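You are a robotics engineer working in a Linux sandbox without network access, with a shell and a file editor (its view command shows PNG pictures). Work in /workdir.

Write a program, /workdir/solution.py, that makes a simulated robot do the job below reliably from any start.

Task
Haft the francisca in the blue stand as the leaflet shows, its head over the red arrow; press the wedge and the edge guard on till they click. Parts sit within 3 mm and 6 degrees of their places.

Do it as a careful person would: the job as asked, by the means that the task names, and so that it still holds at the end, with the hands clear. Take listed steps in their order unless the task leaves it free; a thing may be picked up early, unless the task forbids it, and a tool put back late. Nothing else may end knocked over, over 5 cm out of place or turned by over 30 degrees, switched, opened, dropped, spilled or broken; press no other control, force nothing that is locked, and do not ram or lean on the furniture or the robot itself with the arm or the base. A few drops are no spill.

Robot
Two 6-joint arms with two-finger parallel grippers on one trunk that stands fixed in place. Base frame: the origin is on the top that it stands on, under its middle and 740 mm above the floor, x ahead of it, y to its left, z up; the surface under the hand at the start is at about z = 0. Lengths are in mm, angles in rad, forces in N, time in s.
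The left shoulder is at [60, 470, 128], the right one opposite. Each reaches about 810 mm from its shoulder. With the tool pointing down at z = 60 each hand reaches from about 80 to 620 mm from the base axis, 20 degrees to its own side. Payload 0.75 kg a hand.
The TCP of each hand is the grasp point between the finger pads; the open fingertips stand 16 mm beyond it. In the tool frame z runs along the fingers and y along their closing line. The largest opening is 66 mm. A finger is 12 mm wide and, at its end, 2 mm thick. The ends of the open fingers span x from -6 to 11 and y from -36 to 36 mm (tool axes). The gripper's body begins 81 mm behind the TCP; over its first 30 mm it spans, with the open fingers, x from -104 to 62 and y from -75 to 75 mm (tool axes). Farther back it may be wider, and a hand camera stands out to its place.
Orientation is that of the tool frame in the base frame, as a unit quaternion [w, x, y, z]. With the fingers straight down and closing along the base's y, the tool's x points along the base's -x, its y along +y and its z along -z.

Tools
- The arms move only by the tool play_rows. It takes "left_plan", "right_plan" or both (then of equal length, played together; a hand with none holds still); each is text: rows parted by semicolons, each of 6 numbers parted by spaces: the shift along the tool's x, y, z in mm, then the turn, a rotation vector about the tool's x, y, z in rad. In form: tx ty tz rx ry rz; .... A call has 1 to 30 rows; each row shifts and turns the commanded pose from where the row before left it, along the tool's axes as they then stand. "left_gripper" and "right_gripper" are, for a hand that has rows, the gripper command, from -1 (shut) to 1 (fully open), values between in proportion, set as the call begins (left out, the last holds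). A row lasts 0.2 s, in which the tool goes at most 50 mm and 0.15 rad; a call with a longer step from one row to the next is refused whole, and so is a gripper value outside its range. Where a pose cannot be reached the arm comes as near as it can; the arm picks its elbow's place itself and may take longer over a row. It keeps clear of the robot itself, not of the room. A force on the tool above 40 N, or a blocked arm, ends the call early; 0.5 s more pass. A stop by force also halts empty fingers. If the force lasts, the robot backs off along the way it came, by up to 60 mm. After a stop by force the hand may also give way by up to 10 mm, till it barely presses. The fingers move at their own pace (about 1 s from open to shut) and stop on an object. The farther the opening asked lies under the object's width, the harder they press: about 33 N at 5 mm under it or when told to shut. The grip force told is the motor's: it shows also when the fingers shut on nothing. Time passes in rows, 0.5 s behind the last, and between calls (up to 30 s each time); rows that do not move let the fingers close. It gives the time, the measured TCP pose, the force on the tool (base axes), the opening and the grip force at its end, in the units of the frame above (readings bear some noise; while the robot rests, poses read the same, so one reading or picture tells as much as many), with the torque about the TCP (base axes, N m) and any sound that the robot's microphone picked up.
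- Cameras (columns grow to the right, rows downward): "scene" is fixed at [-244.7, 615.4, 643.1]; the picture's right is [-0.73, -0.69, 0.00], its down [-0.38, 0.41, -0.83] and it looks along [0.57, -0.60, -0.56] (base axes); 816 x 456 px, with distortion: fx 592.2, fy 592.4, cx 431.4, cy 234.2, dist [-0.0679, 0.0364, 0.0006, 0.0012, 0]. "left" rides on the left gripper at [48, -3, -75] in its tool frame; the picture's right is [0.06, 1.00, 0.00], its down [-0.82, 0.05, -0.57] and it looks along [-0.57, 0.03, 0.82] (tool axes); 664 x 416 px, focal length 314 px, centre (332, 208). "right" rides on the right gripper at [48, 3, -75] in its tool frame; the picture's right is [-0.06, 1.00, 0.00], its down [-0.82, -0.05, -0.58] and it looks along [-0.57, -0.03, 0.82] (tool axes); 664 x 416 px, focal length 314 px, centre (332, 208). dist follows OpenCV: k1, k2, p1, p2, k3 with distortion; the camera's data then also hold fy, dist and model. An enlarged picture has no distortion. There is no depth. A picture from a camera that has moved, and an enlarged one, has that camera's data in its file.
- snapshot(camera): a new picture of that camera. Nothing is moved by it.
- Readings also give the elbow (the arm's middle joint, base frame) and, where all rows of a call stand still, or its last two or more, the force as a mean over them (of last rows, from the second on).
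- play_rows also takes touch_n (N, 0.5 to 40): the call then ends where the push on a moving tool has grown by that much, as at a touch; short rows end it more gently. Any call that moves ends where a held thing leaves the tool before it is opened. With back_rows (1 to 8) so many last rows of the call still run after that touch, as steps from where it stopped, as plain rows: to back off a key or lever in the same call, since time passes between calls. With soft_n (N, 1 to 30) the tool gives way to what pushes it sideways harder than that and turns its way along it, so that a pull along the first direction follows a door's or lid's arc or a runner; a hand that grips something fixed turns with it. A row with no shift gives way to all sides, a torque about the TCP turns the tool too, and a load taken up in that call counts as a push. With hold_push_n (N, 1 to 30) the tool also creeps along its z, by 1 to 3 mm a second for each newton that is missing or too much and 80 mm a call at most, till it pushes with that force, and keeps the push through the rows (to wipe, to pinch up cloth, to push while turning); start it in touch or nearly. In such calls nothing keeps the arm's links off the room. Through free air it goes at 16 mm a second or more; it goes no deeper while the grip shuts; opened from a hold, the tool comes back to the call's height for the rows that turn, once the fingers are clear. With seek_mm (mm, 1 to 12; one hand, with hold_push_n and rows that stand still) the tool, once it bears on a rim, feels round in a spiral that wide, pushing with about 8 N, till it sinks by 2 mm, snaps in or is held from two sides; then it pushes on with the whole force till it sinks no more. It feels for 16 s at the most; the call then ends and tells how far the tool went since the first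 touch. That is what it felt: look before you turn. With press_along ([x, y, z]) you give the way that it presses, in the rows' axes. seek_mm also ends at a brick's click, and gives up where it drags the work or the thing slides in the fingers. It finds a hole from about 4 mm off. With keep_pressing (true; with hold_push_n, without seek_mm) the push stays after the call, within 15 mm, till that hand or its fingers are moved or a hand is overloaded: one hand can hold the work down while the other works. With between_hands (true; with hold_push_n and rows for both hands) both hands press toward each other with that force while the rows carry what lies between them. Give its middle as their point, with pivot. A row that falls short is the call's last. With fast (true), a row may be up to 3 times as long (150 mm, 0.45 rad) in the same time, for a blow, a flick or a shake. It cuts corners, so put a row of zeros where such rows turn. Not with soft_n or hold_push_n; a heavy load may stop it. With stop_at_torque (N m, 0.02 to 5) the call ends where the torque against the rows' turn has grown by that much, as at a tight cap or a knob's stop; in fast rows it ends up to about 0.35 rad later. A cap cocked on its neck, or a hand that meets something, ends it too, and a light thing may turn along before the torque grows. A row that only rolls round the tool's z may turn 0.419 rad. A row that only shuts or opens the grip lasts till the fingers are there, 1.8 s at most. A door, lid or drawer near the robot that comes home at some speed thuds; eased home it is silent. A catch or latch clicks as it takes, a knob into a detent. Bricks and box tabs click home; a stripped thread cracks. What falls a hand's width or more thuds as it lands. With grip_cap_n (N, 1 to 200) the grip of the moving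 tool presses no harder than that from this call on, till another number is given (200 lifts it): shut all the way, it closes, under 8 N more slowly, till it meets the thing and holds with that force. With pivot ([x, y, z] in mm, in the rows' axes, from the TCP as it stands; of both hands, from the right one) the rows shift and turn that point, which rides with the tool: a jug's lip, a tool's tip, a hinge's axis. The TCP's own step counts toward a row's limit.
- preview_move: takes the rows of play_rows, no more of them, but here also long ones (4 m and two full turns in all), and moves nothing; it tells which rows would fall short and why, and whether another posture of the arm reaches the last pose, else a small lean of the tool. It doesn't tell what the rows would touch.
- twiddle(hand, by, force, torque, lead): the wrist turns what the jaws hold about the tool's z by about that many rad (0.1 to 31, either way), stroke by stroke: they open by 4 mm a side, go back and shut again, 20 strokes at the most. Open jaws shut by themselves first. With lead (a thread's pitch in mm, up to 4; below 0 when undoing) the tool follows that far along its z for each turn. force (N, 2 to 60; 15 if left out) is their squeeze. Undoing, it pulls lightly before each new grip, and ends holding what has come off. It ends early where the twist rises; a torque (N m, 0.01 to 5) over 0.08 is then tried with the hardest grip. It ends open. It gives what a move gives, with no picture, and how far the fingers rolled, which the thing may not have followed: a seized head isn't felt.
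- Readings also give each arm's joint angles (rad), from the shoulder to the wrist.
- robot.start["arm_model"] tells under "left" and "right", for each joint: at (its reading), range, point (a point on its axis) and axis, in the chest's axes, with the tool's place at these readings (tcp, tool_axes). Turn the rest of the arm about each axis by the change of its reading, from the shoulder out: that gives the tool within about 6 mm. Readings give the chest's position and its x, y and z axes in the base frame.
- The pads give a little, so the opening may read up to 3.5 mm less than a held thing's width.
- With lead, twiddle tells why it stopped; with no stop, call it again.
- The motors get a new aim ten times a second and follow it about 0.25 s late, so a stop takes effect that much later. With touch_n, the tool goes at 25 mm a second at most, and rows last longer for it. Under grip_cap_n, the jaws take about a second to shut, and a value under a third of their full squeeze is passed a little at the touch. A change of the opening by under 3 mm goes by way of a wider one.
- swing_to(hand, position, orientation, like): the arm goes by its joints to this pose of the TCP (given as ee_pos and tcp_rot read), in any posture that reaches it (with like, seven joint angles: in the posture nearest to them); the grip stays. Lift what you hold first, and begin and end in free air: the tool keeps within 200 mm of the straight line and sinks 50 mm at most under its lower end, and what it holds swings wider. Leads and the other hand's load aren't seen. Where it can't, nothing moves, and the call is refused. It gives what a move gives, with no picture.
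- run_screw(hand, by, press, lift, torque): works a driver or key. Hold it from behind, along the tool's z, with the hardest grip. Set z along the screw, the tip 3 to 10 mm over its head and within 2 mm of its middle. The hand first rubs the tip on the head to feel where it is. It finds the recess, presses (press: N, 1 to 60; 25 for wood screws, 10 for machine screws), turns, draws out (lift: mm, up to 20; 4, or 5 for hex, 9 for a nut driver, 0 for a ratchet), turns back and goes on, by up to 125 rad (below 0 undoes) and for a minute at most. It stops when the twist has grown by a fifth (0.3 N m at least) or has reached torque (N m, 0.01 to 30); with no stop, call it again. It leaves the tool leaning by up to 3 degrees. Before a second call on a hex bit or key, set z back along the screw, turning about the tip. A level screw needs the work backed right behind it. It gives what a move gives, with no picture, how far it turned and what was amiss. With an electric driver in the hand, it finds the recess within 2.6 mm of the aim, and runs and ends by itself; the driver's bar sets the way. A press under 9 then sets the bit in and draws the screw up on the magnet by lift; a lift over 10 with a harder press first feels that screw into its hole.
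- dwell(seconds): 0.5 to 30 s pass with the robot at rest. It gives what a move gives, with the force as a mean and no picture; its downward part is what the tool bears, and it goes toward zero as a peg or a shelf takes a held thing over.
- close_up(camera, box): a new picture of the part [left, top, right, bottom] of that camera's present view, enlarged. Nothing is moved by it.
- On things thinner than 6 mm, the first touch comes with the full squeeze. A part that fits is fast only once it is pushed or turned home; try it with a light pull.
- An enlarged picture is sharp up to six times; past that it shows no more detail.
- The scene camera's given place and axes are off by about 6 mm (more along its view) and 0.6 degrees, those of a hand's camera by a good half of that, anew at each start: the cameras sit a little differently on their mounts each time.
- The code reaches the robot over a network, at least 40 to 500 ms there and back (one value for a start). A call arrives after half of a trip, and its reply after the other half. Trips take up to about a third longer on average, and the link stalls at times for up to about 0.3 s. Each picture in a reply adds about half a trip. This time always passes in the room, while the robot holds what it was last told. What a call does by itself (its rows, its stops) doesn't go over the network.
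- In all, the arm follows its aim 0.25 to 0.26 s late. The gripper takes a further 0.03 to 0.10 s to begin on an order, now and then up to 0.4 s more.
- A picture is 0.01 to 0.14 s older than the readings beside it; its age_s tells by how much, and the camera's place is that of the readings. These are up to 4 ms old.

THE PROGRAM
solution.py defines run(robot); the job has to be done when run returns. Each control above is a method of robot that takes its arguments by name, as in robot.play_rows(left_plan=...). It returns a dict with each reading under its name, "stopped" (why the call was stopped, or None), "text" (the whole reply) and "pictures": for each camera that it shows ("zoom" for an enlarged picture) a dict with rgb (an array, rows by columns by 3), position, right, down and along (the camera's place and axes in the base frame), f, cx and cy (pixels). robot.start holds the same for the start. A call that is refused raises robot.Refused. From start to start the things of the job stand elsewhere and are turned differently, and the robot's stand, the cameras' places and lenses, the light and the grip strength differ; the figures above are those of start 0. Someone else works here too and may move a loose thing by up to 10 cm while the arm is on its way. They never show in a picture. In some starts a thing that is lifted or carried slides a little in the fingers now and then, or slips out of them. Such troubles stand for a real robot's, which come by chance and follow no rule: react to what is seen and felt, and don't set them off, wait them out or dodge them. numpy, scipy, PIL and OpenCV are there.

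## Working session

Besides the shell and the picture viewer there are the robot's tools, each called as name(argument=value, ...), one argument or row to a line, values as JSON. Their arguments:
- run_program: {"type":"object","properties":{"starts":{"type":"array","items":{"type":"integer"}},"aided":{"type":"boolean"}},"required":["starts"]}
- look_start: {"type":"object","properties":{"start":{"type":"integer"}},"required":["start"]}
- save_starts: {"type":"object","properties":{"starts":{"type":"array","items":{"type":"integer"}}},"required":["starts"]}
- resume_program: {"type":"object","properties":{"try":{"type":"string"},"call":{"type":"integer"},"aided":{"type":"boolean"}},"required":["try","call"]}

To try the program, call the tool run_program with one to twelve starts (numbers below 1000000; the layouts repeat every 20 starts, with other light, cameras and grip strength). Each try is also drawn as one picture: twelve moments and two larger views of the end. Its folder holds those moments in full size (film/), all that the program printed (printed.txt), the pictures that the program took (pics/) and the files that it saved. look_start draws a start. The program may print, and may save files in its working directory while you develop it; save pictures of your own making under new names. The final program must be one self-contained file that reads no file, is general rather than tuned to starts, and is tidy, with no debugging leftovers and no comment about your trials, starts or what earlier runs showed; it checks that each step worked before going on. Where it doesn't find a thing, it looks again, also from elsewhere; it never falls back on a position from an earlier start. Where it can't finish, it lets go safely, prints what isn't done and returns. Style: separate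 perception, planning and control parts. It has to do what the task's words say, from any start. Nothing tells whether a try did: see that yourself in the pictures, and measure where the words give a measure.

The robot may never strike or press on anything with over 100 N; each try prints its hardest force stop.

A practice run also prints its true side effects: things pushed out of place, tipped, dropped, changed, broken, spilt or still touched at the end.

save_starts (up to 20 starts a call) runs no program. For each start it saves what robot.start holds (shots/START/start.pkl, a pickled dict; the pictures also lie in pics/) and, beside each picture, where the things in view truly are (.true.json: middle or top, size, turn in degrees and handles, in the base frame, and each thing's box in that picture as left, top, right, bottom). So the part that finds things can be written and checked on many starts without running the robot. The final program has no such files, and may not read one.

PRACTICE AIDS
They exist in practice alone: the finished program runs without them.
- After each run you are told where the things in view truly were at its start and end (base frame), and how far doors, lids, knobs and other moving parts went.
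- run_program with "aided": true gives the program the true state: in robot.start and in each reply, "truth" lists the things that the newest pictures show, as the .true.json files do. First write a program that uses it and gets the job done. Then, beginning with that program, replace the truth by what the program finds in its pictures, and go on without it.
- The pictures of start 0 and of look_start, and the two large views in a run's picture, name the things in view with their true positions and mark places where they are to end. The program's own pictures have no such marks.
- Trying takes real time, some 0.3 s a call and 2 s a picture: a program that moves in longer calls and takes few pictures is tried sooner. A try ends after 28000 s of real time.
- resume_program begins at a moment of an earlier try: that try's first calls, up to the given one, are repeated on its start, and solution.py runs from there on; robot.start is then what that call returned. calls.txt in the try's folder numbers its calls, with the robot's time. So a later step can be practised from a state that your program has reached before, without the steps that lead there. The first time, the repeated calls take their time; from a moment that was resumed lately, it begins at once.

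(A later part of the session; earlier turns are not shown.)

```bash
cd /workdir/dev; cat src/f_find.py src/g_plan.py
```

```text
# ======================================================================================
# Perception: finding the things
# ======================================================================================

def frame(x0, x1, y0, y1, z, nx, ny):
    return np.vstack([spread(x0, x1, y0, y1, z, nx, 2), spread(x0, x1, y0, y1, z, 2, ny)])


STAND_MARKS = [(BLUE, 2, spread(-38, 38, -85, 30, 8, 3, 6)), (RED, 1, spread(0, 0, -88, -52, 8, 1, 4)),
               (WOOD, 1, frame(-62, 62, -127, 72, 0, 4, 6)),
               (WALNUT, 1, frame(-60, 70, 150, 330, 10, 4, 5)), (WOOD, 0.5, frame(-84, 94, 126, 354, 0, 4, 5)),
               (WALNUT, 1, frame(-80, 70, -395, -225, 10, 4, 5)), (WOOD, 0.5, frame(-104, 94, -419, -201, 0, 4, 5))]
LEAFLET_MARKS = [(PAPER, 1, apply(PANEL, frame(-198, 198, 14, 280, 0, 10, 7)[:, [0, 2, 1]])),
                 (PAPER, -1, apply(PANEL, frame(-226, 226, -16, 309, 0, 10, 7)[:, [0, 2, 1]]))]
HALF_CIRCLE = rot_z(np.linspace(-90, 90, 9) * DEG)[:, :, 0]
FOOT_MARKS = [(WOOD, -1, np.vstack([HALF_CIRCLE[1:-1] * 48 + z * Z for z in (8, 22, 36)])),
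              (WOOD, 1, np.vstack([HALF_CIRCLE * 56, spread(0, 0, -56, 56, 25, 1, 2)]))]


def best_place(views, marks, xs, ys, yaws):
    """The place on the table at which marks of given paints agree best with the views, and how well (to 1)."""
    places, layers, found = np.array(list(itertools.product(xs, ys, [0.0]))), [], []
    for view in views:
        clear = ~covered(view, view.blockers, 6)
        layers += [(view, (np.float32(view.paints[paint]) * 2 - 1) * clear * weight, clear * abs(weight), points)
                   for paint, weight, points in marks]
    for yaw in yaws:
        score = sum(view.sample(layer, places[:, None] + points @ rot_z(yaw).T).mean(1) for view, layer, _, points in layers)
        found.append((score.max(), pose(places[score.argmax()], rot_z(yaw))))
    score, t = max(found, key=first)
    return score / (0.3 + sum(view.sample(clear, apply(t, points)).mean() for view, _, clear, points in layers)), t


def set_on_table(node, t, mm, deg):
    node.t = t
    node.expect(t, [mm, mm, 0.1], [0.02, 0.02, deg])


def without(view, body):
    other = copy.copy(view)
    other.blockers = [blocker for blocker in view.blockers if blocker.mesh is not body.mesh]
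    return other


def find_stand(world, views):
    """Finds the stand with its boards in views of the scene camera, which is first set right by the trunk's foot."""
    bare, camera = [without(view, world.trunk) for view in views], world.scene
    camera.t = camera.prior
    eye = camera.t[:3, 3]
    score, foot = best_place(bare, FOOT_MARKS, range(-60, 61, 3), range(-60, 61, 3), [np.arctan2(eye[1], eye[0])])
    if score > 0.3:
        camera.t = turned(camera.t, log_rot(turn_onto(foot[:3, 3] - eye, -eye)), eye)
    score, t = best_place(views, STAND_MARKS, range(120, 560, 9), range(-250, 260, 9), np.arange(-40, 41, 2.5) * DEG)
    set_on_table(world.stand, t, 20, 3)
    Fit(views, world.fixtures, [world.stand], (12, 6))
    fit = Fit(bare, [*world.fixtures, Body(TRUNK_FOOT)], [world.stand, camera], (8, 5, 3))
    return score > 0.3 and fit.support() > 0.35


def find_leaflet(world, views):
    yaws = np.arange(-150, -29, 5) * DEG
    score, t = best_place(views, LEAFLET_MARKS, range(250, 700, 12), range(-500, 510, 12), yaws)
    if score > 0.4:
        world.leaflet = Body(LEAFLET, Node(t))
        set_on_table(world.leaflet.chain[0], t, 20, 4)
        Fit(views, [world.leaflet], world.leaflet.chain, (20, 10, 5))
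    return score > 0.4


LYING, ON_END = rot_x(np.pi / 2), rot_y(np.pi / 2)
RESTS = {"haft": [LYING, LYING @ rot_z(np.pi)], "ring": [np.eye(3), LYING], "grip": [np.eye(3), LYING],
         "collar": [np.eye(3), LYING], "head": [LYING, LYING.T], "wedge": [LYING, LYING.T],
         "guard": [np.eye(3), LYING, ON_END]}


def shift_grid(reach, spacing, heights):
    steps = np.arange(-reach, reach + 0.1, spacing)
    return np.array(list(itertools.product(steps, steps, heights)), float)


def lay(mesh, patches, rot, middle, shifts):
    """The best of the shifted places for a mesh that is turned so and rests near the table, with its score."""
    t = pose(middle - rot @ mesh.middle, rot)
    lowest = apply(t, mesh.v)[:, 2].min()
    t[2, 3] += np.clip(lowest, 0, 24) - lowest
    score = sum(patch.sums(patch.evidence, mesh, t, shifts) for patch in patches)
    score -= 1e6 * (np.clip(lowest, 0, 24) + shifts[:, 2] < -2.5)
    return score.max(), shifted(t, shifts[score.argmax()])


def best_lie(kind, patches, point):
    """The pose in which a part's silhouettes fit the patches best: as it would rest, or tilted from there."""
    mesh, near = MESHES[kind], shift_grid(6, 1.5, (-4, -2, 0, 2, 4))
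    wide = shift_grid(3 * int(8 + mesh.radius / 15), 3, (0, 4, 9, 15))
    yaws = np.arange(0, 360 if kind in PLACES else 180, 15) * DEG
    found = []
    for rest in RESTS[kind]:
        _, t = max((lay(mesh, patches, rot_z(yaw) @ rest, point * [1, 1, -9], wide) for yaw in yaws), key=first)
        best = lay(mesh, patches, t[:3, :3], apply(t, mesh.middle), near)
        for axes, angles, share in (([Z], (8, 4), 1.0), ([X, Y, Z], (20, 10, 5), 0.95)):
            for angle in angles:
                for _ in range(4):
                    t = best[1]
                    tried = max((lay(mesh, patches, exp_rot(sign * axis * angle * DEG) @ t[:3, :3],
                                     apply(t, mesh.middle), near) for axis in axes for sign in (1, -1)), key=first)
                    if tried[0] <= best[0] + 1:
                        break
                    best = tried
            found.append((best[0] - (1 - share) * abs(best[0]), best[1]))
    return max(found, key=first)


class Finder:
    """Gathers views of the table and finds the missing parts in them by colour, outline and edges."""

    def __init__(self, world):
        self.world, self.wide, self.close, self.tried = world, [], [], []
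        self.loose, self.blobs = functools.cache(self.unexplained), functools.cache(self.find_blobs)

    def missing(self):
        return [part for part in self.world.parts if not part.known]

    def unexplained(self, view, paint):
        """Where a view shows a paint that no known part accounts for."""
        return (view.paints[paint] > 0.5) & ~covered(view, self.world.explained(paint), 3.5)

    def find_blobs(self, view):
        """Paint and place (at the height of a low part) of the unexplained blots, the largest first."""
        free, found = ~covered(view, [self.world.leaflet] if self.world.leaflet else [], 4), []
        for paint in sorted({part.paint for part in self.missing()}):
            mask = np.uint8(self.loose(view, paint) & free)
            count, labels = cv2.connectedComponents(cv2.morphologyEx(mask, cv2.MORPH_CLOSE, np.ones((4, 4))))
            areas, us, vs = (np.bincount(labels[rows, columns], weights, count) for weights in (None, columns, rows))
            for k in np.nonzero(areas > 12)[0]:
                point = view.on_level(np.array([us[k], vs[k]]) / areas[k], 18)
                area = areas[k] * (view.project(point)[1] / view.f) ** 2
                if 70 < area < 12000 and -110 < point[0] < 680 and abs(point[1]) < 600:
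                    found.append((area, paint, point))
        return [(paint, point) for _, paint, point in sorted(found, key=first, reverse=True)]

    def votes(self, paint, points):
        """For each wide view and point: how much of the paint lies round it, or -1 where it is out of sight."""
        found = []
        for view in self.wide:
            table = cv2.integral(np.uint8(self.loose(view, paint)))
            pixels, depth = view.project(points)
            half = 20 * view.f / np.maximum(depth, 50)[:, None]
            (u0, v0), (u1, v1) = (np.clip(pixels + s * half, 0, view.size).astype(int).T for s in (-1, 1))
            share = (table[v1, u1] + table[v0, u0] - table[v0, u1] - table[v1, u0]) / (4 * half[:, 0] ** 2)
            found.append(np.where(view.shows(points, self.world.known_parts()) & (depth < 1200), share, -1))
        return np.array(found)

    def sightings(self):
        """The blots that the views agree on: paint, point, and the views that show it."""
        found = []
        for view in self.wide[::-1]:
            for paint, point in self.blobs(view):
                if any(paint == other and np.linalg.norm(point - at) < 20 for other, at, _ in found):
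                    continue
                points = view.on_level(view.project(point)[0], np.arange(6.0, 62, 5))
                votes = self.votes(paint, points)
                k = np.where(votes < 0, 0, np.sqrt(np.abs(votes)) - 0.2).sum(0).argmax()
                views = [other for other, vote in zip(self.wide, votes[:, k]) if vote > 0.05]
                if len(views) > 0.55 * (votes[:, k] >= 0).sum():
                    found.append((paint, points[k], views))
        return found

    def sharpest(self, point, views):
        """Up to four views of a point, from unlike sides and enlarged where there are such."""
        def room(view):
            pixel, depth = view.project(point)
            return view.f / depth * view.inside(pixel, 22 * view.f / depth) + 0.01
        rest = [max([view] + [near for near in self.close if near.chain == view.chain], key=room) for view in views]
        chosen = []
        while rest and len(chosen) < 4:
            view = max(rest, key=lambda v: np.sqrt(room(v)) * min([1.0] + [parting(point, v, c) for c in chosen]))
            rest.remove(view)
            chosen.append(view)
        return chosen

    def identify(self, paint, point, views):
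        """Tries the missing parts of a paint at a point, and notes the one that fits."""
        world, parts = self.world, {part.kind: part for part in self.missing() if part.paint == paint}
        kinds = [kind for kind, mesh in MESHES.items() if mesh.paint[0] == paint and (kind in parts or kind not in PLACES)]
        radius = max(MESHES[kind].radius for kind in kinds) * 1.2 + 45
        patches = [Patch(view, point, radius, paint, world.explained(paint), world.known_parts()) for view in views]
        found = [(*best_lie(kind, patches, point), kind) for kind in kinds]
        for kind in set(kinds) & set(PLACES):
            t = world.stand.t @ PLACES[kind]
            if np.linalg.norm(apply(t, MESHES[kind].middle) - point) < MESHES[kind].radius:
                found.append((sum(patch.sums(patch.evidence, MESHES[kind], t, np.zeros((1, 3)))[0] for patch in patches), t, kind))
        _, t, kind = max(found, key=first)
        fill, seen = np.array([patch.agreement(MESHES[kind], t) for patch in patches]).T
        if kind not in parts or np.sort(seen)[-2] < 0.5 or fill @ seen < 0.5 * seen.sum():
            return False
        part, cameras = parts[kind], list(dict.fromkeys(view.chain[0] for view in views))
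        part.put(t, mm=2.5, deg=7)
        best_guess(views, part, [t], world.bodies(), cameras)
        turn_spine(part, views)
        self.loose.cache_clear()
        self.blobs.cache_clear()
        return True

    def solve(self):
        """Places all missing parts that the views tell enough about. Returns the sightings that are left."""
        while self.missing():
            left = self.sightings()
            for paint, point, views in left:
                tried = any(count == len(views) and np.linalg.norm(point - at) < 15 for at, count in self.tried)
                if not tried and max(parting(point, a, b) for a in views for b in views) > 18 * DEG:
                    if self.identify(paint, point, self.sharpest(point, views)):
                        break
                    self.tried.append((point, len(views)))
            else:
                return left
        return []


def parting(point, a, b):
    """The angle between two views of a point."""
    return angle_between(a.t[:3, 3] - point, b.t[:3, 3] - point)


RIVETS = np.array([[(x + dx, 7.5, 7 + dz) for dx in range(-3, 4) for dz in range(-2, 3)] for x in (-36, 0, 36)])


def spine_evidence(guard, views):
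    """Above 0 where the yellow rivets show on the side that is taken for the guard's spine."""
    evidence = 0.5 * guard.t[2, 2]
    for view in views:
        eye = unit(apply(inv(guard.t), view.t[:3, 3]))
        yellow = np.clip(view.table[1] - colours(view.smooth)[..., 1] - 0.1, 0, 0.4)
        for sign in (1, -1):
            rivets = view.sample(yellow, apply(guard.t, RIVETS * [1, np.sign(eye[1]), sign]))
            evidence += sign * rivets.max(1).sum() * min(2 * abs(eye[1]), 1)
    return evidence


def turn_spine(guard, views):
    """Turns the guard's model over where the views tell so: its outline is the same both ways up."""
    if guard.kind == "guard" and spine_evidence(guard, views) < 0:
        guard.put(guard.t @ HALF_TURNS[2], mm=2, deg=5)


def rolls(part):
    """The poses that a part may have if it is an oval tube, which looks much alike when rolled."""
    return [part.t @ pose(rot=rot_z(a * DEG)) for a in ((0, 45, 90, 135) if part.kind in TUBES else (0,))]


def slips(part, tool):
    """The poses into which a part may have slid or turned between the pads."""
    pad, gripped = apply(tool, PAD), tool @ part.node.prior
    return [shifted(turned(gripped, tool[:3, 1] * angle * DEG, pad), tool[:3, :3] @ [x, 0, z])
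            for angle in (0, 12, -12, 25, -25, 40, -40) for x in (0, 8, -8) for z in (0, 8, -8)]


def misfits(part):
    """The poses that a part may have on its base: caught on the way in, or the guard swung with the head."""
    if part.kind == "guard":
        return [part.base.t @ pose(rot=rot_z(a * DEG)) @ part.home for a in (0, 2, -2, 4, -4, 6, -6, 9, -9)]
    return [part.seat(short) for short in np.arange(0, part.gates[0] + 1, 8)]


def best_guess(views, part, guesses, others, cameras=(), favour=0.03):
    """Fits a part from each guess and leaves it at the fit that the views bear out best, favouring the first."""
    found, starts, node = [], [camera.t for camera in cameras], part.node
    for k, t in enumerate(guesses):
        node.t = node.prior = inv(chain_pose(part.chain[:-1])) @ t
        score = likeness(Fit(views, [part], [node, *cameras], (7, 4, 2, 1.2), others, 160), part, others)
        found.append((score + favour * (k == 0), score, node.t, node.t if k else node.prior))
        for camera, start in zip(cameras, starts):
            camera.t = start
    _, score, node.t, node.prior = max(found, key=first)
    return score


def lay_flat(world, part):
    """Sets an upright part down flat where it is nearly so, has even ground and leans on no other part."""
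    t, mesh = part.t, part.mesh
    up = t[:3, 2] * np.sign(t[2, 2])
    flat = turned(t, log_rot(turn_onto(up, Z)), t[:3, 3])
    points = apply(flat, mesh.v)
    ground = world.ground(points)
    rise = ground.max() - points[:, 2].min()
    others = [solid for other in world.known_parts([part]) for solid in other.solids()]
    if (angle_between(up, Z) * mesh.radius < 5.5 and np.ptp(ground) < 1 and abs(rise) < 7
            and clearance(apply(t, PART_POINTS[part.kind]), others) > 3):
        part.put(shifted(flat, rise * Z), mm=[3, 3, 0.3], deg=[0.5, 0.5, 8])


# ======================================================================================
# Planning
# ======================================================================================

def finger_points():
    """Points on the finger at +y, as it stands when shut."""
    sections = [(16, -1, 8.8, 0, 1.3), (-34, -16, 19.3, 3.4, 21.7), (-49, -26, 32, 2.5, 26), (-81, -22, 25, 2.5, 26)]
    z, *limits = np.array(sections[::-1]).T
    points = []
    for at in (16, 12, 8, 3, -2, -8, -14, -21, -28, -35, -42, -49, -59, -70):
        x0, x1, y0, y1 = (np.interp(at, z, limit) for limit in limits)
        points += [(x, y, at) for x in np.linspace(x0, x1, 3 if at > -25 else 4) for y in (y0, y1)]
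    return np.array(points)


FINGER_POINTS = finger_points()
LINK_POINTS = [np.vstack([solid.surface(spacing) for solid in solids])
               for solids, spacing in ((UPPER_ARM_SOLIDS[1:], 45), (FOREARM_SOLIDS, 40), (GRIPPER_SOLIDS, 19))]
PART_POINTS = {kind: np.vstack([solid.surface(10) for solid in solids]) for kind, solids in SOLIDS.items()}
FAR = 30.0


def distances(points, solids, far=FAR):
    """Each point's least distance from the solids, up to far."""
    flat = points.reshape(-1, 3)
    least = np.full(len(flat), far)
    columns, low, high = np.ascontiguousarray(flat.T), flat.min(0), flat.max(0)
    for solid in solids:
        reach = np.abs(solid.t[:3, :3]) @ solid.half + far
        a, b = solid.t[:3, 3] - reach, solid.t[:3, 3] + reach
        if (a < high).all() and (b > low).all():
            near = np.nonzero((columns[2] < b[2]) & (columns[1] > a[1]) & (columns[1] < b[1])
                              & (columns[0] > a[0]) & (columns[0] < b[0]) & (columns[2] > a[2]))[0]
            least[near] = np.minimum(least[near], solid.distance(flat[near]))
    return least.reshape(points.shape[:-1])


def clearance(points, solids, far=FAR):
    return distances(points, solids, far).min(-1)


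def hand_clearance(tools, opening, solids, fine=False):
    """The room left round a hand. In fine work a little room at the finger tips counts for more."""
    finger = FINGER_POINTS + np.multiply.outer(opening, Y / 2)[..., None, :]
    gain = np.interp(FINGER_POINTS[:, 2], [-30, 12], [1.2, 4]) if fine else 1.0
    room = np.minimum(*((distances(apply(tools, finger * [1, s, 1]), solids) * gain).min(-1) for s in (1, -1)))
    return np.minimum(room, clearance(apply(tools, LINK_POINTS[2]), solids))


def arm_clearance(side, q, opening, solids, load=None, fine=False):
    """The room left round a whole arm, with the points of its load (tool axes), in these postures."""
    upper, fore, tool = arm_frames(side, q)
    links = np.concatenate([apply(upper, LINK_POINTS[0]), apply(fore, LINK_POINTS[1])], -2)
    room = np.minimum(hand_clearance(tool, opening, solids, fine), clearance(links, solids, FAR + 5) - 5)
    front = LINK_POINTS[2][LINK_POINTS[2][:, 2] > -150]
    if load is not None:
        room = np.minimum(room, clearance(apply(tool, load), solids))
        front = np.vstack([front, load[::4]])
    own = np.minimum(clearance(apply(inv(fore) @ tool, front), FOREARM_SOLIDS[:2]) * 3,
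                     clearance(apply(inv(upper) @ tool, front), UPPER_ARM_SOLIDS))
    return np.where(joint_room(q) < 0, -FAR, np.minimum(room, own))


def line(a, b, spacing=10.0):
    """Poses on the straight way from a to b, both included."""
    turn = log_rot(a[:3, :3].T @ b[:3, :3])
    count = int(max(np.linalg.norm(b[:3, 3] - a[:3, 3]), 200 * np.linalg.norm(turn)) / spacing) + 2
    return np.array([pose(a[:3, 3] + s * (b[:3, 3] - a[:3, 3]), a[:3, :3] @ exp_rot(s * turn))
                     for s in np.linspace(0, 1, count)])


def joint_line(a, b, spacing=0.05):
    return np.linspace(a, b, int(np.abs((b - a) * [1, 1, 0.8, 0.5, 0.5, 0.4]).max() / spacing) + 2)


def smooth(q):
    """Whether the joints follow a row of near poses without a leap or a limit."""
    return joint_room(q).min() >= 0 and np.abs(np.diff(q, axis=0)).max(initial=0) < 0.22


class Router:
    """Finds a way of one arm, in its joints, that keeps clear of the solids."""

    def __init__(self, side, opening, solids, load=None):
        self.room = functools.partial(arm_clearance, side, opening=opening, solids=solids, load=load)
        self.side, self.random = side, np.random.default_rng(0)

    def free(self, a, b):
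        """Whether a leg keeps the margin, which shrinks to the room that there is at the way's ends."""
        q = joint_line(a, b)
        need = np.min([room - 1 + 60 * np.abs(q - end).max(1) for end, room in self.ends], 0)
        return bool((self.room(q) >= np.minimum(need, self.margin)).all())

    def route(self, start, goal):
        start = np.clip(start, JOINT_LOW, JOINT_HIGH)
        self.ends = list(zip((start, goal), self.room(np.array([start, goal]))))
        for self.margin in (27.0, 16.0):
            corners = [start, goal] if self.free(start, goal) else self.search(start, goal)
            if corners:
                corners = self.shorten(corners)
                return np.vstack([joint_line(a, b) for a, b in zip(corners, corners[1:])])
        return None

    def search(self, start, goal):
        """Grows a tree from either end, at first by lifting and backing the hand, till they meet."""
        trees = [[[start]], [[goal]]]
        hints = [(k, inverse(self.side, shifted(t, up * Z - back * t[:3, 2])))
                 for up, back in ((90, 0), (40, 70), (180, 40), (0, 120), (260, 0))
                 for k, t in enumerate(forward(self.side, np.array([start, goal])))]
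        for n in range(400):
            k, q = hints[n] if n < len(hints) else (n % 2, None)
            branch = trees[k][0]
            if q is None:
                branch = trees[k][self.random.integers(len(trees[k]))]
                q = branch[-1] + self.random.normal(size=6) * [0.35, 0.3, 0.35, 0.7, 0.5, 0.7]
            q = np.clip(q, JOINT_LOW, JOINT_HIGH)
            if self.room(q[None])[0] < self.margin or not self.free(branch[-1], q):
                continue
            trees[k].append(branch + [q])
            for other in sorted(trees[1 - k], key=lambda path: np.abs(path[-1] - q).sum())[:3]:
                if self.free(q, other[-1]):
                    return (trees[k][-1] + other[::-1])[::1 - 2 * k]
        return None

    def shorten(self, corners):
        kept, i = [corners[0]], 0
        while i < len(corners) - 1:
            i = next(j for j in range(len(corners) - 1, i, -1) if j == i + 1 or self.free(corners[i], corners[j]))
            kept.append(corners[i])
        return kept
```

```bash
cd /workdir/dev; cat src/h_grasp.py src/i_search.py src/k_control.py
```

```text
LEAST_ROOM = 6.0


def pinches(kind):
    """Where the pads may hold a part: point, closing direction, width, how deep in the jaws, cost."""
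    if kind == "head":
        return ([((x, 0, 28), Y, 17.9 - 0.124 * x, deep, abs(x - 44) / 15 + (6 - deep) / 10)
                 for x in (44, 50, 56) for deep in (0, 3, 6)] + [((40, 0, 25), Z, 26, deep, 2.0) for deep in (-4, 0)])
    if kind == "wedge":
        return ([((0, 0, 37), Y, 6.3, 0, 0.0)]
                + [((0, y, 36), X, 20, deep, 1.0 - deep / 8) for y in (-4, 0, 4) for deep in (-5, 0)])
    if kind == "guard":
        return ([((x, 0, z), Y, 14.8, 0, abs(x) / 15 + z / 10) for x in (-20, 0, 20) for z in (0, 5)]
                + [((x, y, 0), Z, 27.6, 0, 2.0 + abs(x) / 15) for x in (-20, 0, 20) for y in (-4, 4)])
    a, b = MESHES[kind].high[:2] if kind != "haft" else (15, 10.9)
    spots = {"haft": [(z, deep, abs(z - 150) / 40 + (8 - deep) / 10) for z in (90, 120, 150, 180, 228) for deep in (8, 2)],
             "ring": [(s * z, deep, cost) for z, deep, cost in ((4.3, 1, 0), (4.5, 0, 0.8), (5.8, 0, 2.5)) for s in (1, -1)],
             "collar": [(z, 2, abs(z) / 12) for z in (-9, -3, 3, 9)],
             "grip": [(z, 5, abs(z) / 30) for z in (-36, -18, 0, 18, 36)]}[kind]
    return [((0, 0, z), rot_z(turn)[:, 0], 2 * np.hypot(a * np.cos(turn), b * np.sin(turn)), deep,
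             cost + 0.8 * np.sin(2 * turn) ** 2 + 0.2 * np.cos(turn) ** 2)
            for turn in np.arange(12) * 15 * DEG for z, deep, cost in spots]


@functools.cache
def grasps(kind):
    """Tool poses in a part's frame at which it can be held, with their widths and costs."""
    quarter = np.array([0, 12, 24, 34, 45, 55, 68, 80] + [37] * (kind == "ring"))
    angles = np.unique(np.r_[quarter, 180 - quarter, 180 + quarter, 360 - quarter, 90, 270] % 360) * DEG
    tools, widths, costs = [], [], []
    for point, closing, width, deep, cost in pinches(kind):
        for y in (closing, -closing):
            x = Z if abs(y[2]) < 0.9 else X
            tools.append(pose(point, np.c_[x, y, cross(x, y)] @ rot_y(angles)) @ pose(deep * Z - PAD))
            widths += [width] * len(angles)
            costs += [cost] * len(angles)
    tools, widths, costs = np.vstack(tools), np.array(widths), np.array(costs)
    fits = hand_clearance(tools, widths + 7, SOLIDS[kind]) > 1.5
    return tools[fits], widths[fits], costs[fits]


def crowding(room):
    """The cost of working with this much room."""
    return np.where(room < LEAST_ROOM, np.inf, np.maximum(18 - room, 0) / 6)


def awkwardness(q):
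    return np.where(joint_room(q) < 0, np.inf, np.maximum(0.25 - joint_room(q), 0) * 4)


def screen(side, tools, opening, solids):
    """The cost of each tool pose taken by itself."""
    cost = awkwardness(inverse(side, tools))
    able = np.isfinite(cost)
    if able.any():
        cost[able] += crowding(hand_clearance(tools[able], opening[able], solids, True))
    return cost


def way_room(side, corners, opening, solids):
    """The least room on the tool's straight ways from corner to corner, and their cost."""
    q = inverse(side, np.vstack([line(a, b, 12) for a, b in zip(corners, corners[1:])]))
    room = arm_clearance(side, q, opening, solids, fine=True).min() if smooth(q) else -FAR
    return room, awkwardness(q).max() + crowding(room)


class Carry:
    """A hand, its grasp of a part (as turned by one of its symmetries) and the goal: a spot, or else its seat."""

    def __init__(self, part, spot, side=None, symmetry=None, grasp=None, width=0.0):
        self.part, self.spot, self.side, self.symmetry, self.grasp, self.width = part, spot, side, symmetry, grasp, width
        self.opening, self.back, self.lean, self.cost = OPEN, 0.0, pose(), np.inf

    @property
    def gates(self):
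        return self.part.gates if self.spot is None else []

    @property
    def hover(self):
        return (self.gates or [10.0])[0] + 30

    def goal(self, short):
        """The part's pose this far short of its goal."""
        return self.part.seat(short) if self.spot is None else shifted(self.spot, short * Z)

    def tool(self, short):
        return self.goal(short) @ (self.lean if short < min(self.gates, default=0) - 15 else pose()) @ self.grasp

    def mouth(self, t):
        """Points of the part's leading end, for a pose of it."""
        return apply(t, [(x, 0, self.part.mesh.low[2]) for x in ((-40, 40) if self.part.kind == "guard" else (0,))])

    def miss(self):
        """How far the part is short of its goal, how far its leading end is off the way there, and its turn."""
        goal = self.goal(0)
        shifts, out = self.mouth(self.part.t) - self.mouth(goal), self.goal(1)[:3, 3] - goal[:3, 3]
        return shifts.mean(0) @ out, np.linalg.norm(cross(shifts, out), axis=1).max(), distance(goal, self.part.t)[1]

    def pick_corners(self, start):
        tool = start @ self.grasp
        return [tool @ pose(-self.back * Z), tool, shifted(tool, (self.back + 20) * Z)]

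    def place_corners(self):
        return [self.tool(self.hover), self.tool(max(min(self.gates, default=0) - 16, 0)), self.tool(0),
                self.tool(0) @ pose(-self.back * Z)]

    def pick_room(self, start, solids):
        return way_room(self.side, self.pick_corners(start), self.opening, solids)

    def place_room(self, solids):
        return way_room(self.side, self.place_corners(), self.width + 10, solids)

    def choose_approach(self, start, solids):
        """Settles how wide the hand opens and from how far it comes. Returns the cost of the whole carry."""
        found = [(np.inf, 0.0, OPEN)]
        for self.back, cost in ((50.0, 0.0), (28.0, 1.0)):
            cost += self.place_room(solids)[1] if min(found)[0] > 3 else np.inf
            for self.opening, extra in ((self.width + 22, 0.0), (self.width + 11, 0.7)) if cost < np.inf else ():
                found.append((cost + extra + self.pick_room(start, solids)[1], self.back, self.opening))
        cost, self.back, self.opening = min(found)
        return cost

    def choose_lean(self, solids):
        """Lets a ring lean within its play where that gives the hand more room. Returns the room."""
        found = []
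        for angle in (0, 2, -2, 4, -4) if self.part.kind == "ring" and self.gates else (0,):
            self.lean = pose(rot=exp_rot(self.grasp[:3, 1] * angle * DEG))
            room = self.place_room(solids)[0]
            found.append((min(room, 12) - abs(angle) / 2, room, self.lean))
        _, room, self.lean = max(found, key=first)
        return room


def distrust(part, side, tools):
    """The cost of picking a part up much as in a carry that has failed."""
    return sum(1.5 * ((tools[..., :3, :3] * tool[:3, :3]).sum((-2, -1)) > 2.85)
               * (np.linalg.norm(tools[..., :3, 3] - tool[:3, 3], axis=-1) < 35)
               for hand, tool in part.failed_picks if hand == side)


def plan_carry(part, start, spot, solids, limit=np.inf):
    """The best hand and grasp that pick a part up at start and take it to a spot or its seat, or None."""
    (tools, widths, costs), options, blank = grasps(part.kind), [], Carry(part, spot)
    for side in HANDS:
        picks = costs + awkwardness(inverse(side, start @ tools)) + distrust(part, side, start @ tools)
        able = np.nonzero((picks < limit) & ((start @ tools)[:, 2, 2] < -0.1))[0]
        picks[able] += screen(side, start @ tools[able], widths[able] + 10, solids)
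        able = able[picks[able] < limit]
        for symmetry in SYMMETRIES[part.kind]:
            holds = symmetry @ tools[able]
            cost = picks[able] + screen(side, blank.goal(0) @ holds, widths[able] + 10, solids)
            cost += awkwardness(inverse(side, blank.goal(blank.hover) @ holds))
            options += [(c, side, symmetry, i) for c, i in zip(cost, able) if c < limit]
    best = None
    for rough, side, symmetry, i in sorted(options, key=first)[:60]:
        if best and rough > best.cost + 0.5:
            break
        carry = Carry(part, spot, side, symmetry, symmetry @ tools[i], widths[i])
        carry.cost = costs[i] + distrust(part, side, start @ tools[i]) + carry.choose_approach(start @ symmetry, solids)
        if carry.cost < (best.cost if best else limit):
            best = carry
    return best


class Planner:
    """Chooses the next thing to carry: a part to its seat, or one that is awkward or in the way to a better spot."""

    EASY = 5.5
    STAGES = {"haft": [LYING], "ring": [np.eye(3)], "grip": [np.eye(3)], "collar": [np.eye(3)],
              "head": [LYING, LYING.T], "wedge": [LYING], "guard": [np.eye(3), ON_END]}

    def __init__(self, world):
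        self.world = world

    def later(self, part):
        return self.world.parts[self.world.parts.index(part) + 1:]

    def solids_at_turn(self, part, but=None):
        """The solids as they will stand when a part's turn has come."""
        earlier = self.world.parts[:self.world.parts.index(part)]
        return (self.world.fixed_solids() + [s for p in earlier for s in p.solids(p.t if p.fitted else p.seat())]
                + [s for p in self.later(part) if p is not but for s in p.solids()])

    def direct(self, part, start=None, but=None, limit=np.inf):
        return plan_carry(part, part.t if start is None else start, None, self.solids_at_turn(part, but), limit)

    def blockers(self, part):
        """The later parts that lie on a part or on its way into its seat."""
        poses = [*shifted(part.t, np.outer(np.arange(8, 70, 8), Z)), *line(part.seat(part.gates[0] + 30), part.seat())]
        points = apply(np.array(poses), PART_POINTS[part.kind]).reshape(-1, 3)
        return [other for other in self.later(part) if other.kind not in PLACES and clearance(points, other.solids()) < 3]

    def spots(self, part, solids):
        """Some free spots of the table within easy reach, those near the part first."""
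        world, grid = self.world, spread(40, 560, -440, 440, 25, 27, 45)
        room = distances(grid, solids, 110.0)
        reach = np.min([np.abs(np.linalg.norm(grid - SHOULDER[side], axis=1) - 400) for side in HANDS], 0)
        merit = np.minimum(room, 60 + part.mesh.radius) - np.maximum(reach - 50, 0) / 2 - np.linalg.norm(grid - part.t[:3, 3], axis=1) / 30
        able = (room > 30) & (world.ground(grid) == 0) & (np.linalg.norm(grid - world.stand.t[:3, 3], axis=1) > 140)
        found = []
        for spot in grid[able][np.argsort(-merit[able])]:
            if len(found) < 8 and all(np.linalg.norm(spot - other) > 80 for other in found):
                found.append(spot * [1, 1, 0])
        return found

    def set_downs(self, part, rests):
        """Poses in which a part can be set down on the table."""
        yaws = np.array([0, 90, 45, 135, 180, 270, 225, 315])[:8 if part.kind in PLACES else 4] * DEG
        solids = [solid for solid in self.world.solids([part]) if solid is not TABLE]
        for spot, rest, yaw in itertools.product(self.spots(part, solids), rests, yaws):
            rot = rot_z(yaw) @ rest
            t = pose(spot - rot @ part.mesh.middle * [1, 1, 0] - (part.mesh.v @ rot[2]).min() * Z, rot)
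            points = apply(t, PART_POINTS[part.kind])
            if clearance(points, solids) > 10 and points[:, 0].min() > -20:
                yield t

    def staging(self, part, limit=np.inf):
        """The carry to a spot from which the part is easiest to fit, if both moves cost less than limit."""
        best, solids = None, self.world.solids([part])
        for count, spot in enumerate(self.set_downs(part, self.STAGES[part.kind])):
            carry = plan_carry(part, part.t, spot, solids, limit)
            onward = carry and self.direct(part, spot, limit=limit)
            if onward:
                best, limit = carry, max(carry.cost, onward.cost)
            if best and limit < self.EASY - 2.5 + count / 8:
                break
        return best

    def find_spot(self, carry):
        """Gives a carry a spot that suits the grasp as it is: in a steady pose, or else as the part is held."""
        part, solids = carry.part, self.world.solids([carry.part])
        steady = [rest @ symmetry[:3, :3] for rest in self.STAGES[part.kind] for symmetry in SYMMETRIES[part.kind]]
        for rests, drop in ((steady, 0), (steady, 6), ([part.t[:3, :3]], 0), (steady, 14), ([part.t[:3, :3]], 14)):
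            for spot in self.set_downs(part, rests):
                carry.spot = shifted(spot, drop * Z)
                if carry.place_room(solids)[0] > LEAST_ROOM:
                    return True
        return False

    def choose_ring(self, part):
        """Gives the first of the rings' seats to the ring that is easier to fit there."""
        for other in self.later(part):
            if other.kind == part.kind:
                costs = [self.direct(part, t, other) for t in (part.t, other.t)]
                if costs[1] and (not costs[0] or costs[1].cost < costs[0].cost - 0.5):
                    for name in ("node", "chain", "examined", "moves"):
                        vars(part)[name], vars(other)[name] = vars(other)[name], vars(part)[name]

    def next_carry(self, part):
        """The carry that brings a part nearer to its seat, or None."""
        direct, blockers = self.direct(part), self.blockers(part)
        cost = direct.cost if direct else np.inf
        if cost < self.EASY and not blockers:
            return direct
        near = [other for other in self.later(part) if other.kind not in PLACES and other not in blockers
                and min(clearance(t[None, :3, 3], other.solids(), 200.0) for t in (part.t, part.seat())) < 160]
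        blockers += [other for other in near if self.direct(part, but=other, limit=cost - 1.5)]
        for other in blockers + [part] + (near if direct is None else []):
            carry = other.moves < 2 + 2 * (direct is None) and self.staging(other, cost - 1 if other is part else np.inf)
            if carry:
                return carry
        return direct


def camera_tools(arm, target, ranges, pitches, headings):
    """Tool poses from which a hand's camera has the target a little above the finger tips' line."""
    rots = tool_rot(*np.array(list(itertools.product(headings, pitches))).T)
    sight = arm.mount.t[:3, :3] @ unit([0, -0.2, 1])
    return np.vstack([pose(target - rots @ (arm.mount.t[:3, 3] + r * sight), rots) for r in ranges])


def viewpoints(arm, sights, solids, across=None, along=None, ranges=(190, 240, 300), pitches=range(35, 101, 13)):
    """Tool poses for looking at some points, best first: clear, with them in view, and across or along a line."""
    target = np.mean(sights, 0)
    side = arm.side
    tools = camera_tools(arm, target, ranges, np.array(pitches) * DEG, np.arange(-180, 180, 15) * DEG)
    q = inverse(side, tools)
    tools, q = tools[joint_room(q) > 0.05], q[joint_room(q) > 0.05]
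    if not len(q):
        return []
    room = arm_clearance(side, q, OPEN, solids)
    tools, q, room = tools[room > 18], q[room > 18], room[room > 18]
    if not len(q):
        return []
    eyes = (tools @ arm.mount.t)[:, :3, 3]
    rays = np.array(sights)[None] - eyes[:, None]
    between = eyes[:, None, None] + rays[:, :, None] * np.linspace(0.2, 0.85, 14)[:, None]
    spans = np.linalg.norm(target - eyes, axis=1)
    cost = 4 * (clearance(between, [solid for solid in solids if solid is not UNSEEN_THINGS]) < 3).mean(1)
    cost += (FAR - room) / 12 + spans / 300 + awkwardness(q) + 0.1 * np.abs(q - arm.posture).sum(1)
    for direction, weight in ((across, 3), (along, -4)):
        if direction is not None:
            cost += weight * ((target - eyes) @ unit(direction) / spans) ** 2
    return list(tools[np.argsort(cost)])


UNSEEN_THINGS, UNSEEN_LEAFLET = Solid(-100, 700, -600, 600, 0, 105), Solid(290, 700, -600, 600, 0, 275)


def raised_tool(arm):
    """A pose above everything on the table, as straight above the tool as the joints allow."""
    home = unit((SHOULDER[arm.side] - arm.t[:3, 3]) * [1, 1, 0])
    tools = shifted(arm.t, np.outer(np.arange(0, 200, 10), home) + (335 - arm.t[2, 3]) * Z)
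    return tools[np.argmax(joint_room(inverse(arm.side, tools)) > 0)]


def park_tool(side, swing=0.0):
    """A pose out of the way, high and beside the work, or swung from there about the shoulder."""
    t = pose((230, -SIDE[side] * 400, 330), tool_rot(SIDE[side] * 20 * DEG, 80 * DEG))
    return turned(t, SIDE[side] * swing * Z, SHOULDER[side])


def calibration_tools(arm, stand):
    """For each of some unlike postures, tool poses from which the stand is in view."""
    sign = SIDE[arm.side]
    return [camera_tools(arm, stand[:3, 3] + [-20, -sign * aside, 0], (350, 300, 260), [pitch * DEG],
                         sign * np.array([heading, heading + 15, heading - 15]) * DEG)
            for heading, pitch, aside in ((60, 95, 0), (15, 75, 0), (100, 65, 0), (60, 105, 170))]


class Coverage:
    """How much each spot of the table still needs to be looked at."""

    def __init__(self, world, middle, radius):
        grid = np.array([(x, y, 20.0) for x in range(-60, 661, 30) for y in range(-570, 571, 30)])
        self.spots = grid[distances(grid, world.fixed_solids()) > 5]
        self.need = np.exp(-(np.linalg.norm(self.spots - middle, axis=1) / radius) ** 4)

    def worth(self, eyes):
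        """How good a look at each spot a camera at each of these places can have."""
        rays = eyes[:, None] - self.spots
        ranges = np.linalg.norm(rays, axis=2)
        return np.clip((750 - ranges) / 300, 0, 1) * np.clip(rays[..., 2] / ranges * 2.5 - 0.8, 0, 1)

    def mark(self, view, bodies):
        self.need *= 1 - 0.85 * self.worth(view.t[None, :3, 3])[0] * view.shows(self.spots, bodies, 15)

    def tools(self, arm, solids):
        """The tool poses from which a hand's camera sees most of what is needed, and how much that is."""
        places = np.array(list(itertools.product(range(40, 541, 70), range(-490, 491, 70), (220, 300))), float)
        out = places - SHOULDER[arm.side]
        tools = np.vstack([pose(places, tool_rot(np.arctan2(out[:, 1], out[:, 0]), pitch * DEG, roll * DEG))
                           for pitch in (70, 90, 110) for roll in (-60, 0, 60)])
        tools = tools[joint_room(inverse(arm.side, tools)) > 0.1]
        cameras = tools @ arm.mount.t
        local = apply(inv(cameras), self.spots)
        u, v = np.moveaxis(local[..., :2] / np.maximum(local[..., 2:], 1), -1, 0)
        free = (np.abs(v) < 0.58) & (np.abs(u) < np.where(v < -0.3, 0.95, 0.33 + 0.35 * v))
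        gain = (free * self.worth(cameras[:, :3, 3])) @ self.need
        best = np.argsort(-gain)[:80]
        best = best[arm_clearance(arm.side, inverse(arm.side, tools[best]), OPEN, solids) > 25][:6]
        return list(tools[best]), gain[best].max(initial=0)


# ======================================================================================
# Control
# ======================================================================================

class Trouble(Exception):
    """A step did not work."""


class Joints:
    """How far each soft joint's aim has to lie from the angle that is wanted of it."""

    SAG = np.array([0, 0.62, 0.6, 0.8, 0.36, 0]) * DEG / 300
    LOAD = np.array([0, 0.51, 0.5, 1.6, 1.3, 0]) * DEG / 300
    FRICTION = np.array([0.3, 0.12, 0.17, 0.12, 0.12, 0.31]) * DEG
    WEIGHT = {"head": 1.0, "haft": 0.25}

    def __init__(self, state):
        self.state, self.bias, self.drag, self.lead = state, np.zeros(6), np.zeros(6), np.zeros(6)

    def aim(self, q, lead):
        """The aim for angles q, with lead (-1 to 1) the way in which each joint is to overcome its friction."""
        side, held = self.state.side, self.state.held
        _, fore, tool = arm_frames(side, q)
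        slopes = jacobian(side, q)
        elbow, wrist = (slopes[2] + cross(slopes[3:].T, point - tool[:3, 3])[:, 2]
                        for point in (fore[:3, 3], tool[:3, 3] - HAND_LENGTH * tool[:3, 2]))
        lever = np.r_[0, 0.6 * wrist[1:3] + 0.4 * slopes[2, 1:3] + [0.35 * elbow[1], 0], slopes[2, 3:]]
        sag = self.SAG * lever + self.LOAD * slopes[2] * (self.WEIGHT.get(held.kind, 0) if held else 0)
        return q + sag + self.bias + lead * np.maximum(self.FRICTION + 0.5 * np.abs(sag) + self.drag, 0)

    def aims(self, path):
        keep = np.exp(-np.abs(path[-1] - self.state.q).max() / 0.5)
        self.bias, self.drag, at, aims = self.bias * keep, self.drag * keep, self.state.q, []
        for q in path:
            moves = (np.abs(q - at) > 0.08 * DEG) | ((q - at) * self.lead > 0)
            self.lead, at = np.where(moves, np.sign(q - at), 0), np.where(moves, q, at)
            aims.append(self.aim(at, self.lead))
        return aims

    def learn(self, wanted):
        short = np.abs(self.lead) * np.clip(wanted - self.state.q, -DEG, DEG)
        self.bias += 0.5 * short
        self.drag += 0.3 * short * self.lead


class Arm:
    """Drives one arm so that its tool truly gets where it is sent."""

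    def __init__(self, robot, world, side):
        self.robot, self.world, self.side, self.state = robot, world, side, world.arms[side]
        self.joints = Joints(self.state)
        self.aim, self.aim_known = self.joints.aim(self.state.q, 0), False

    def note(self, reply):
        self.world.update(reply)
        self.world.sounds += re.findall(r"[a-z]+", str(reply.get("heard") or ""))
        return reply

    def anchor(self):
        """Tells the robot the commanded pose outright, which a stop leaves known only roughly."""
        if not self.aim_known:
            t, q = forward(self.side, self.aim), self.aim
            x, y, z, w = Rotation.from_matrix(t[:3, :3]).as_quat()
            with contextlib.suppress(self.robot.Refused):
                self.note(self.robot.swing_to(hand=self.side, position=t[:3, 3].tolist(), orientation=[w, x, y, z],
                                              like=[*q[:2].tolist(), 0.0, *q[2:].tolist()]))
                self.aim_known = True

    def play(self, aims, speed):
        """Sends joint aims as rows of at most this length."""
        dense = np.vstack([joint_line(a, b, 0.01)[1:] for a, b in zip([self.aim, *aims], aims)])
        tools = forward(self.side, np.vstack([self.aim, dense]))
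        shifts = np.linalg.norm(np.diff(tools[:, :3, 3], axis=0), axis=1)
        turns = Rotation.from_matrix(np.swapaxes(tools[:-1, :3, :3], 1, 2) @ tools[1:, :3, :3]).magnitude()
        way = np.cumsum(np.maximum(shifts / speed, turns / min(0.11, speed / 250)))
        marks = np.unique(np.r_[np.searchsorted(way, np.arange(1, way[-1])), len(way) - 1])
        marks = np.r_[marks, marks[-1], marks[-1]]
        for k in range(0, len(marks), 30):
            q = np.vstack([self.aim, dense[marks[k:k + 30]]])
            t = forward(self.side, q)
            rows = ";".join(" ".join("%.5f" % v for v in gap(a, b)) for a, b in zip(t, t[1:]))
            reply = self.note(self.robot.play_rows(**{self.side + "_plan": rows}))
            self.aim = q[-1]
            if reply["stopped"] or "out of reach" in reply["text"]:
                self.aim, self.aim_known = self.joints.aim(self.state.q, 0), False
                raise Trouble("the %s arm was stopped: %s" % (self.side, reply["stopped"] or "out of reach"))
            if self.state.held and self.state.width < SHUT:
                raise Trouble("the %s has slipped out of the fingers" % self.state.held.kind)

    def follow(self, tools, speed, free=True):
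        """Takes the tool through true poses. In free air the joints' ways are learnt from where it ends."""
        path = self.state.calibration.joints(np.asarray(tools))
        self.play(self.joints.aims(path), speed)
        if free:
            self.joints.learn(path[-1])

    def go(self, t, speed=15.0, free=True):
        """Moves the tool straight to t."""
        self.follow(line(self.state.t, t)[1:], speed, free)

    def settle(self, t, mm=1.0, tries=3):
        """Corrects the tool's pose till it is this near to t."""
        for _ in range(tries):
            shift, turn = distance(self.state.t, t)
            if shift > mm or turn > mm * DEG:
                self.go(t, 8.0)

    def relax(self):
        """Leaves the arm where it is, pressing on nothing."""
        self.joints.lead = np.zeros(6)
        self.play([self.joints.aim(self.state.q, 0)], 8.0)

    def grip(self, opening):
        command = float(np.clip(2 * opening / OPEN - 1, -1, 1))
        self.note(self.robot.play_rows(**{self.side + "_plan": "0 0 0 0 0 0", self.side + "_gripper": command}))

    def obstacles(self):
        return self.world.solids(but=[self.state.held]) + self.world.arms[OTHER[self.side]].solids()

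    def route(self, t):
        state, held = self.state, self.state.held
        load = apply(held.node.t, PART_POINTS[held.kind]) if held else None
        return Router(self.side, state.width, self.obstacles(), load).route(state.posture, inverse(self.side, t))

    def travel(self, *goals):
        """Takes the tool to the first of the goals to which there is a clear way."""
        q = next((q for q in map(self.route, goals) if q is not None), None)
        if q is None:
            raise Trouble("the %s arm finds no clear way" % self.side)
        self.anchor()
        self.follow(forward(self.side, q[1:]), 22.0 if self.state.held else 36.0)

    def park(self, swing=0.0):
        if distance(self.state.t, park_tool(self.side, swing))[0] > 60:
            self.travel(park_tool(self.side, swing))
        if self.state.width < OPEN - 5 and not self.state.held:
            self.grip(OPEN)


def make_room(arms, side):
    """Gets the other arm out of this one's way, if need be by parking this one first."""
    try:
        arms[OTHER[side]].park()
    except Trouble:
        arms[side].park()
        arms[OTHER[side]].park()
```

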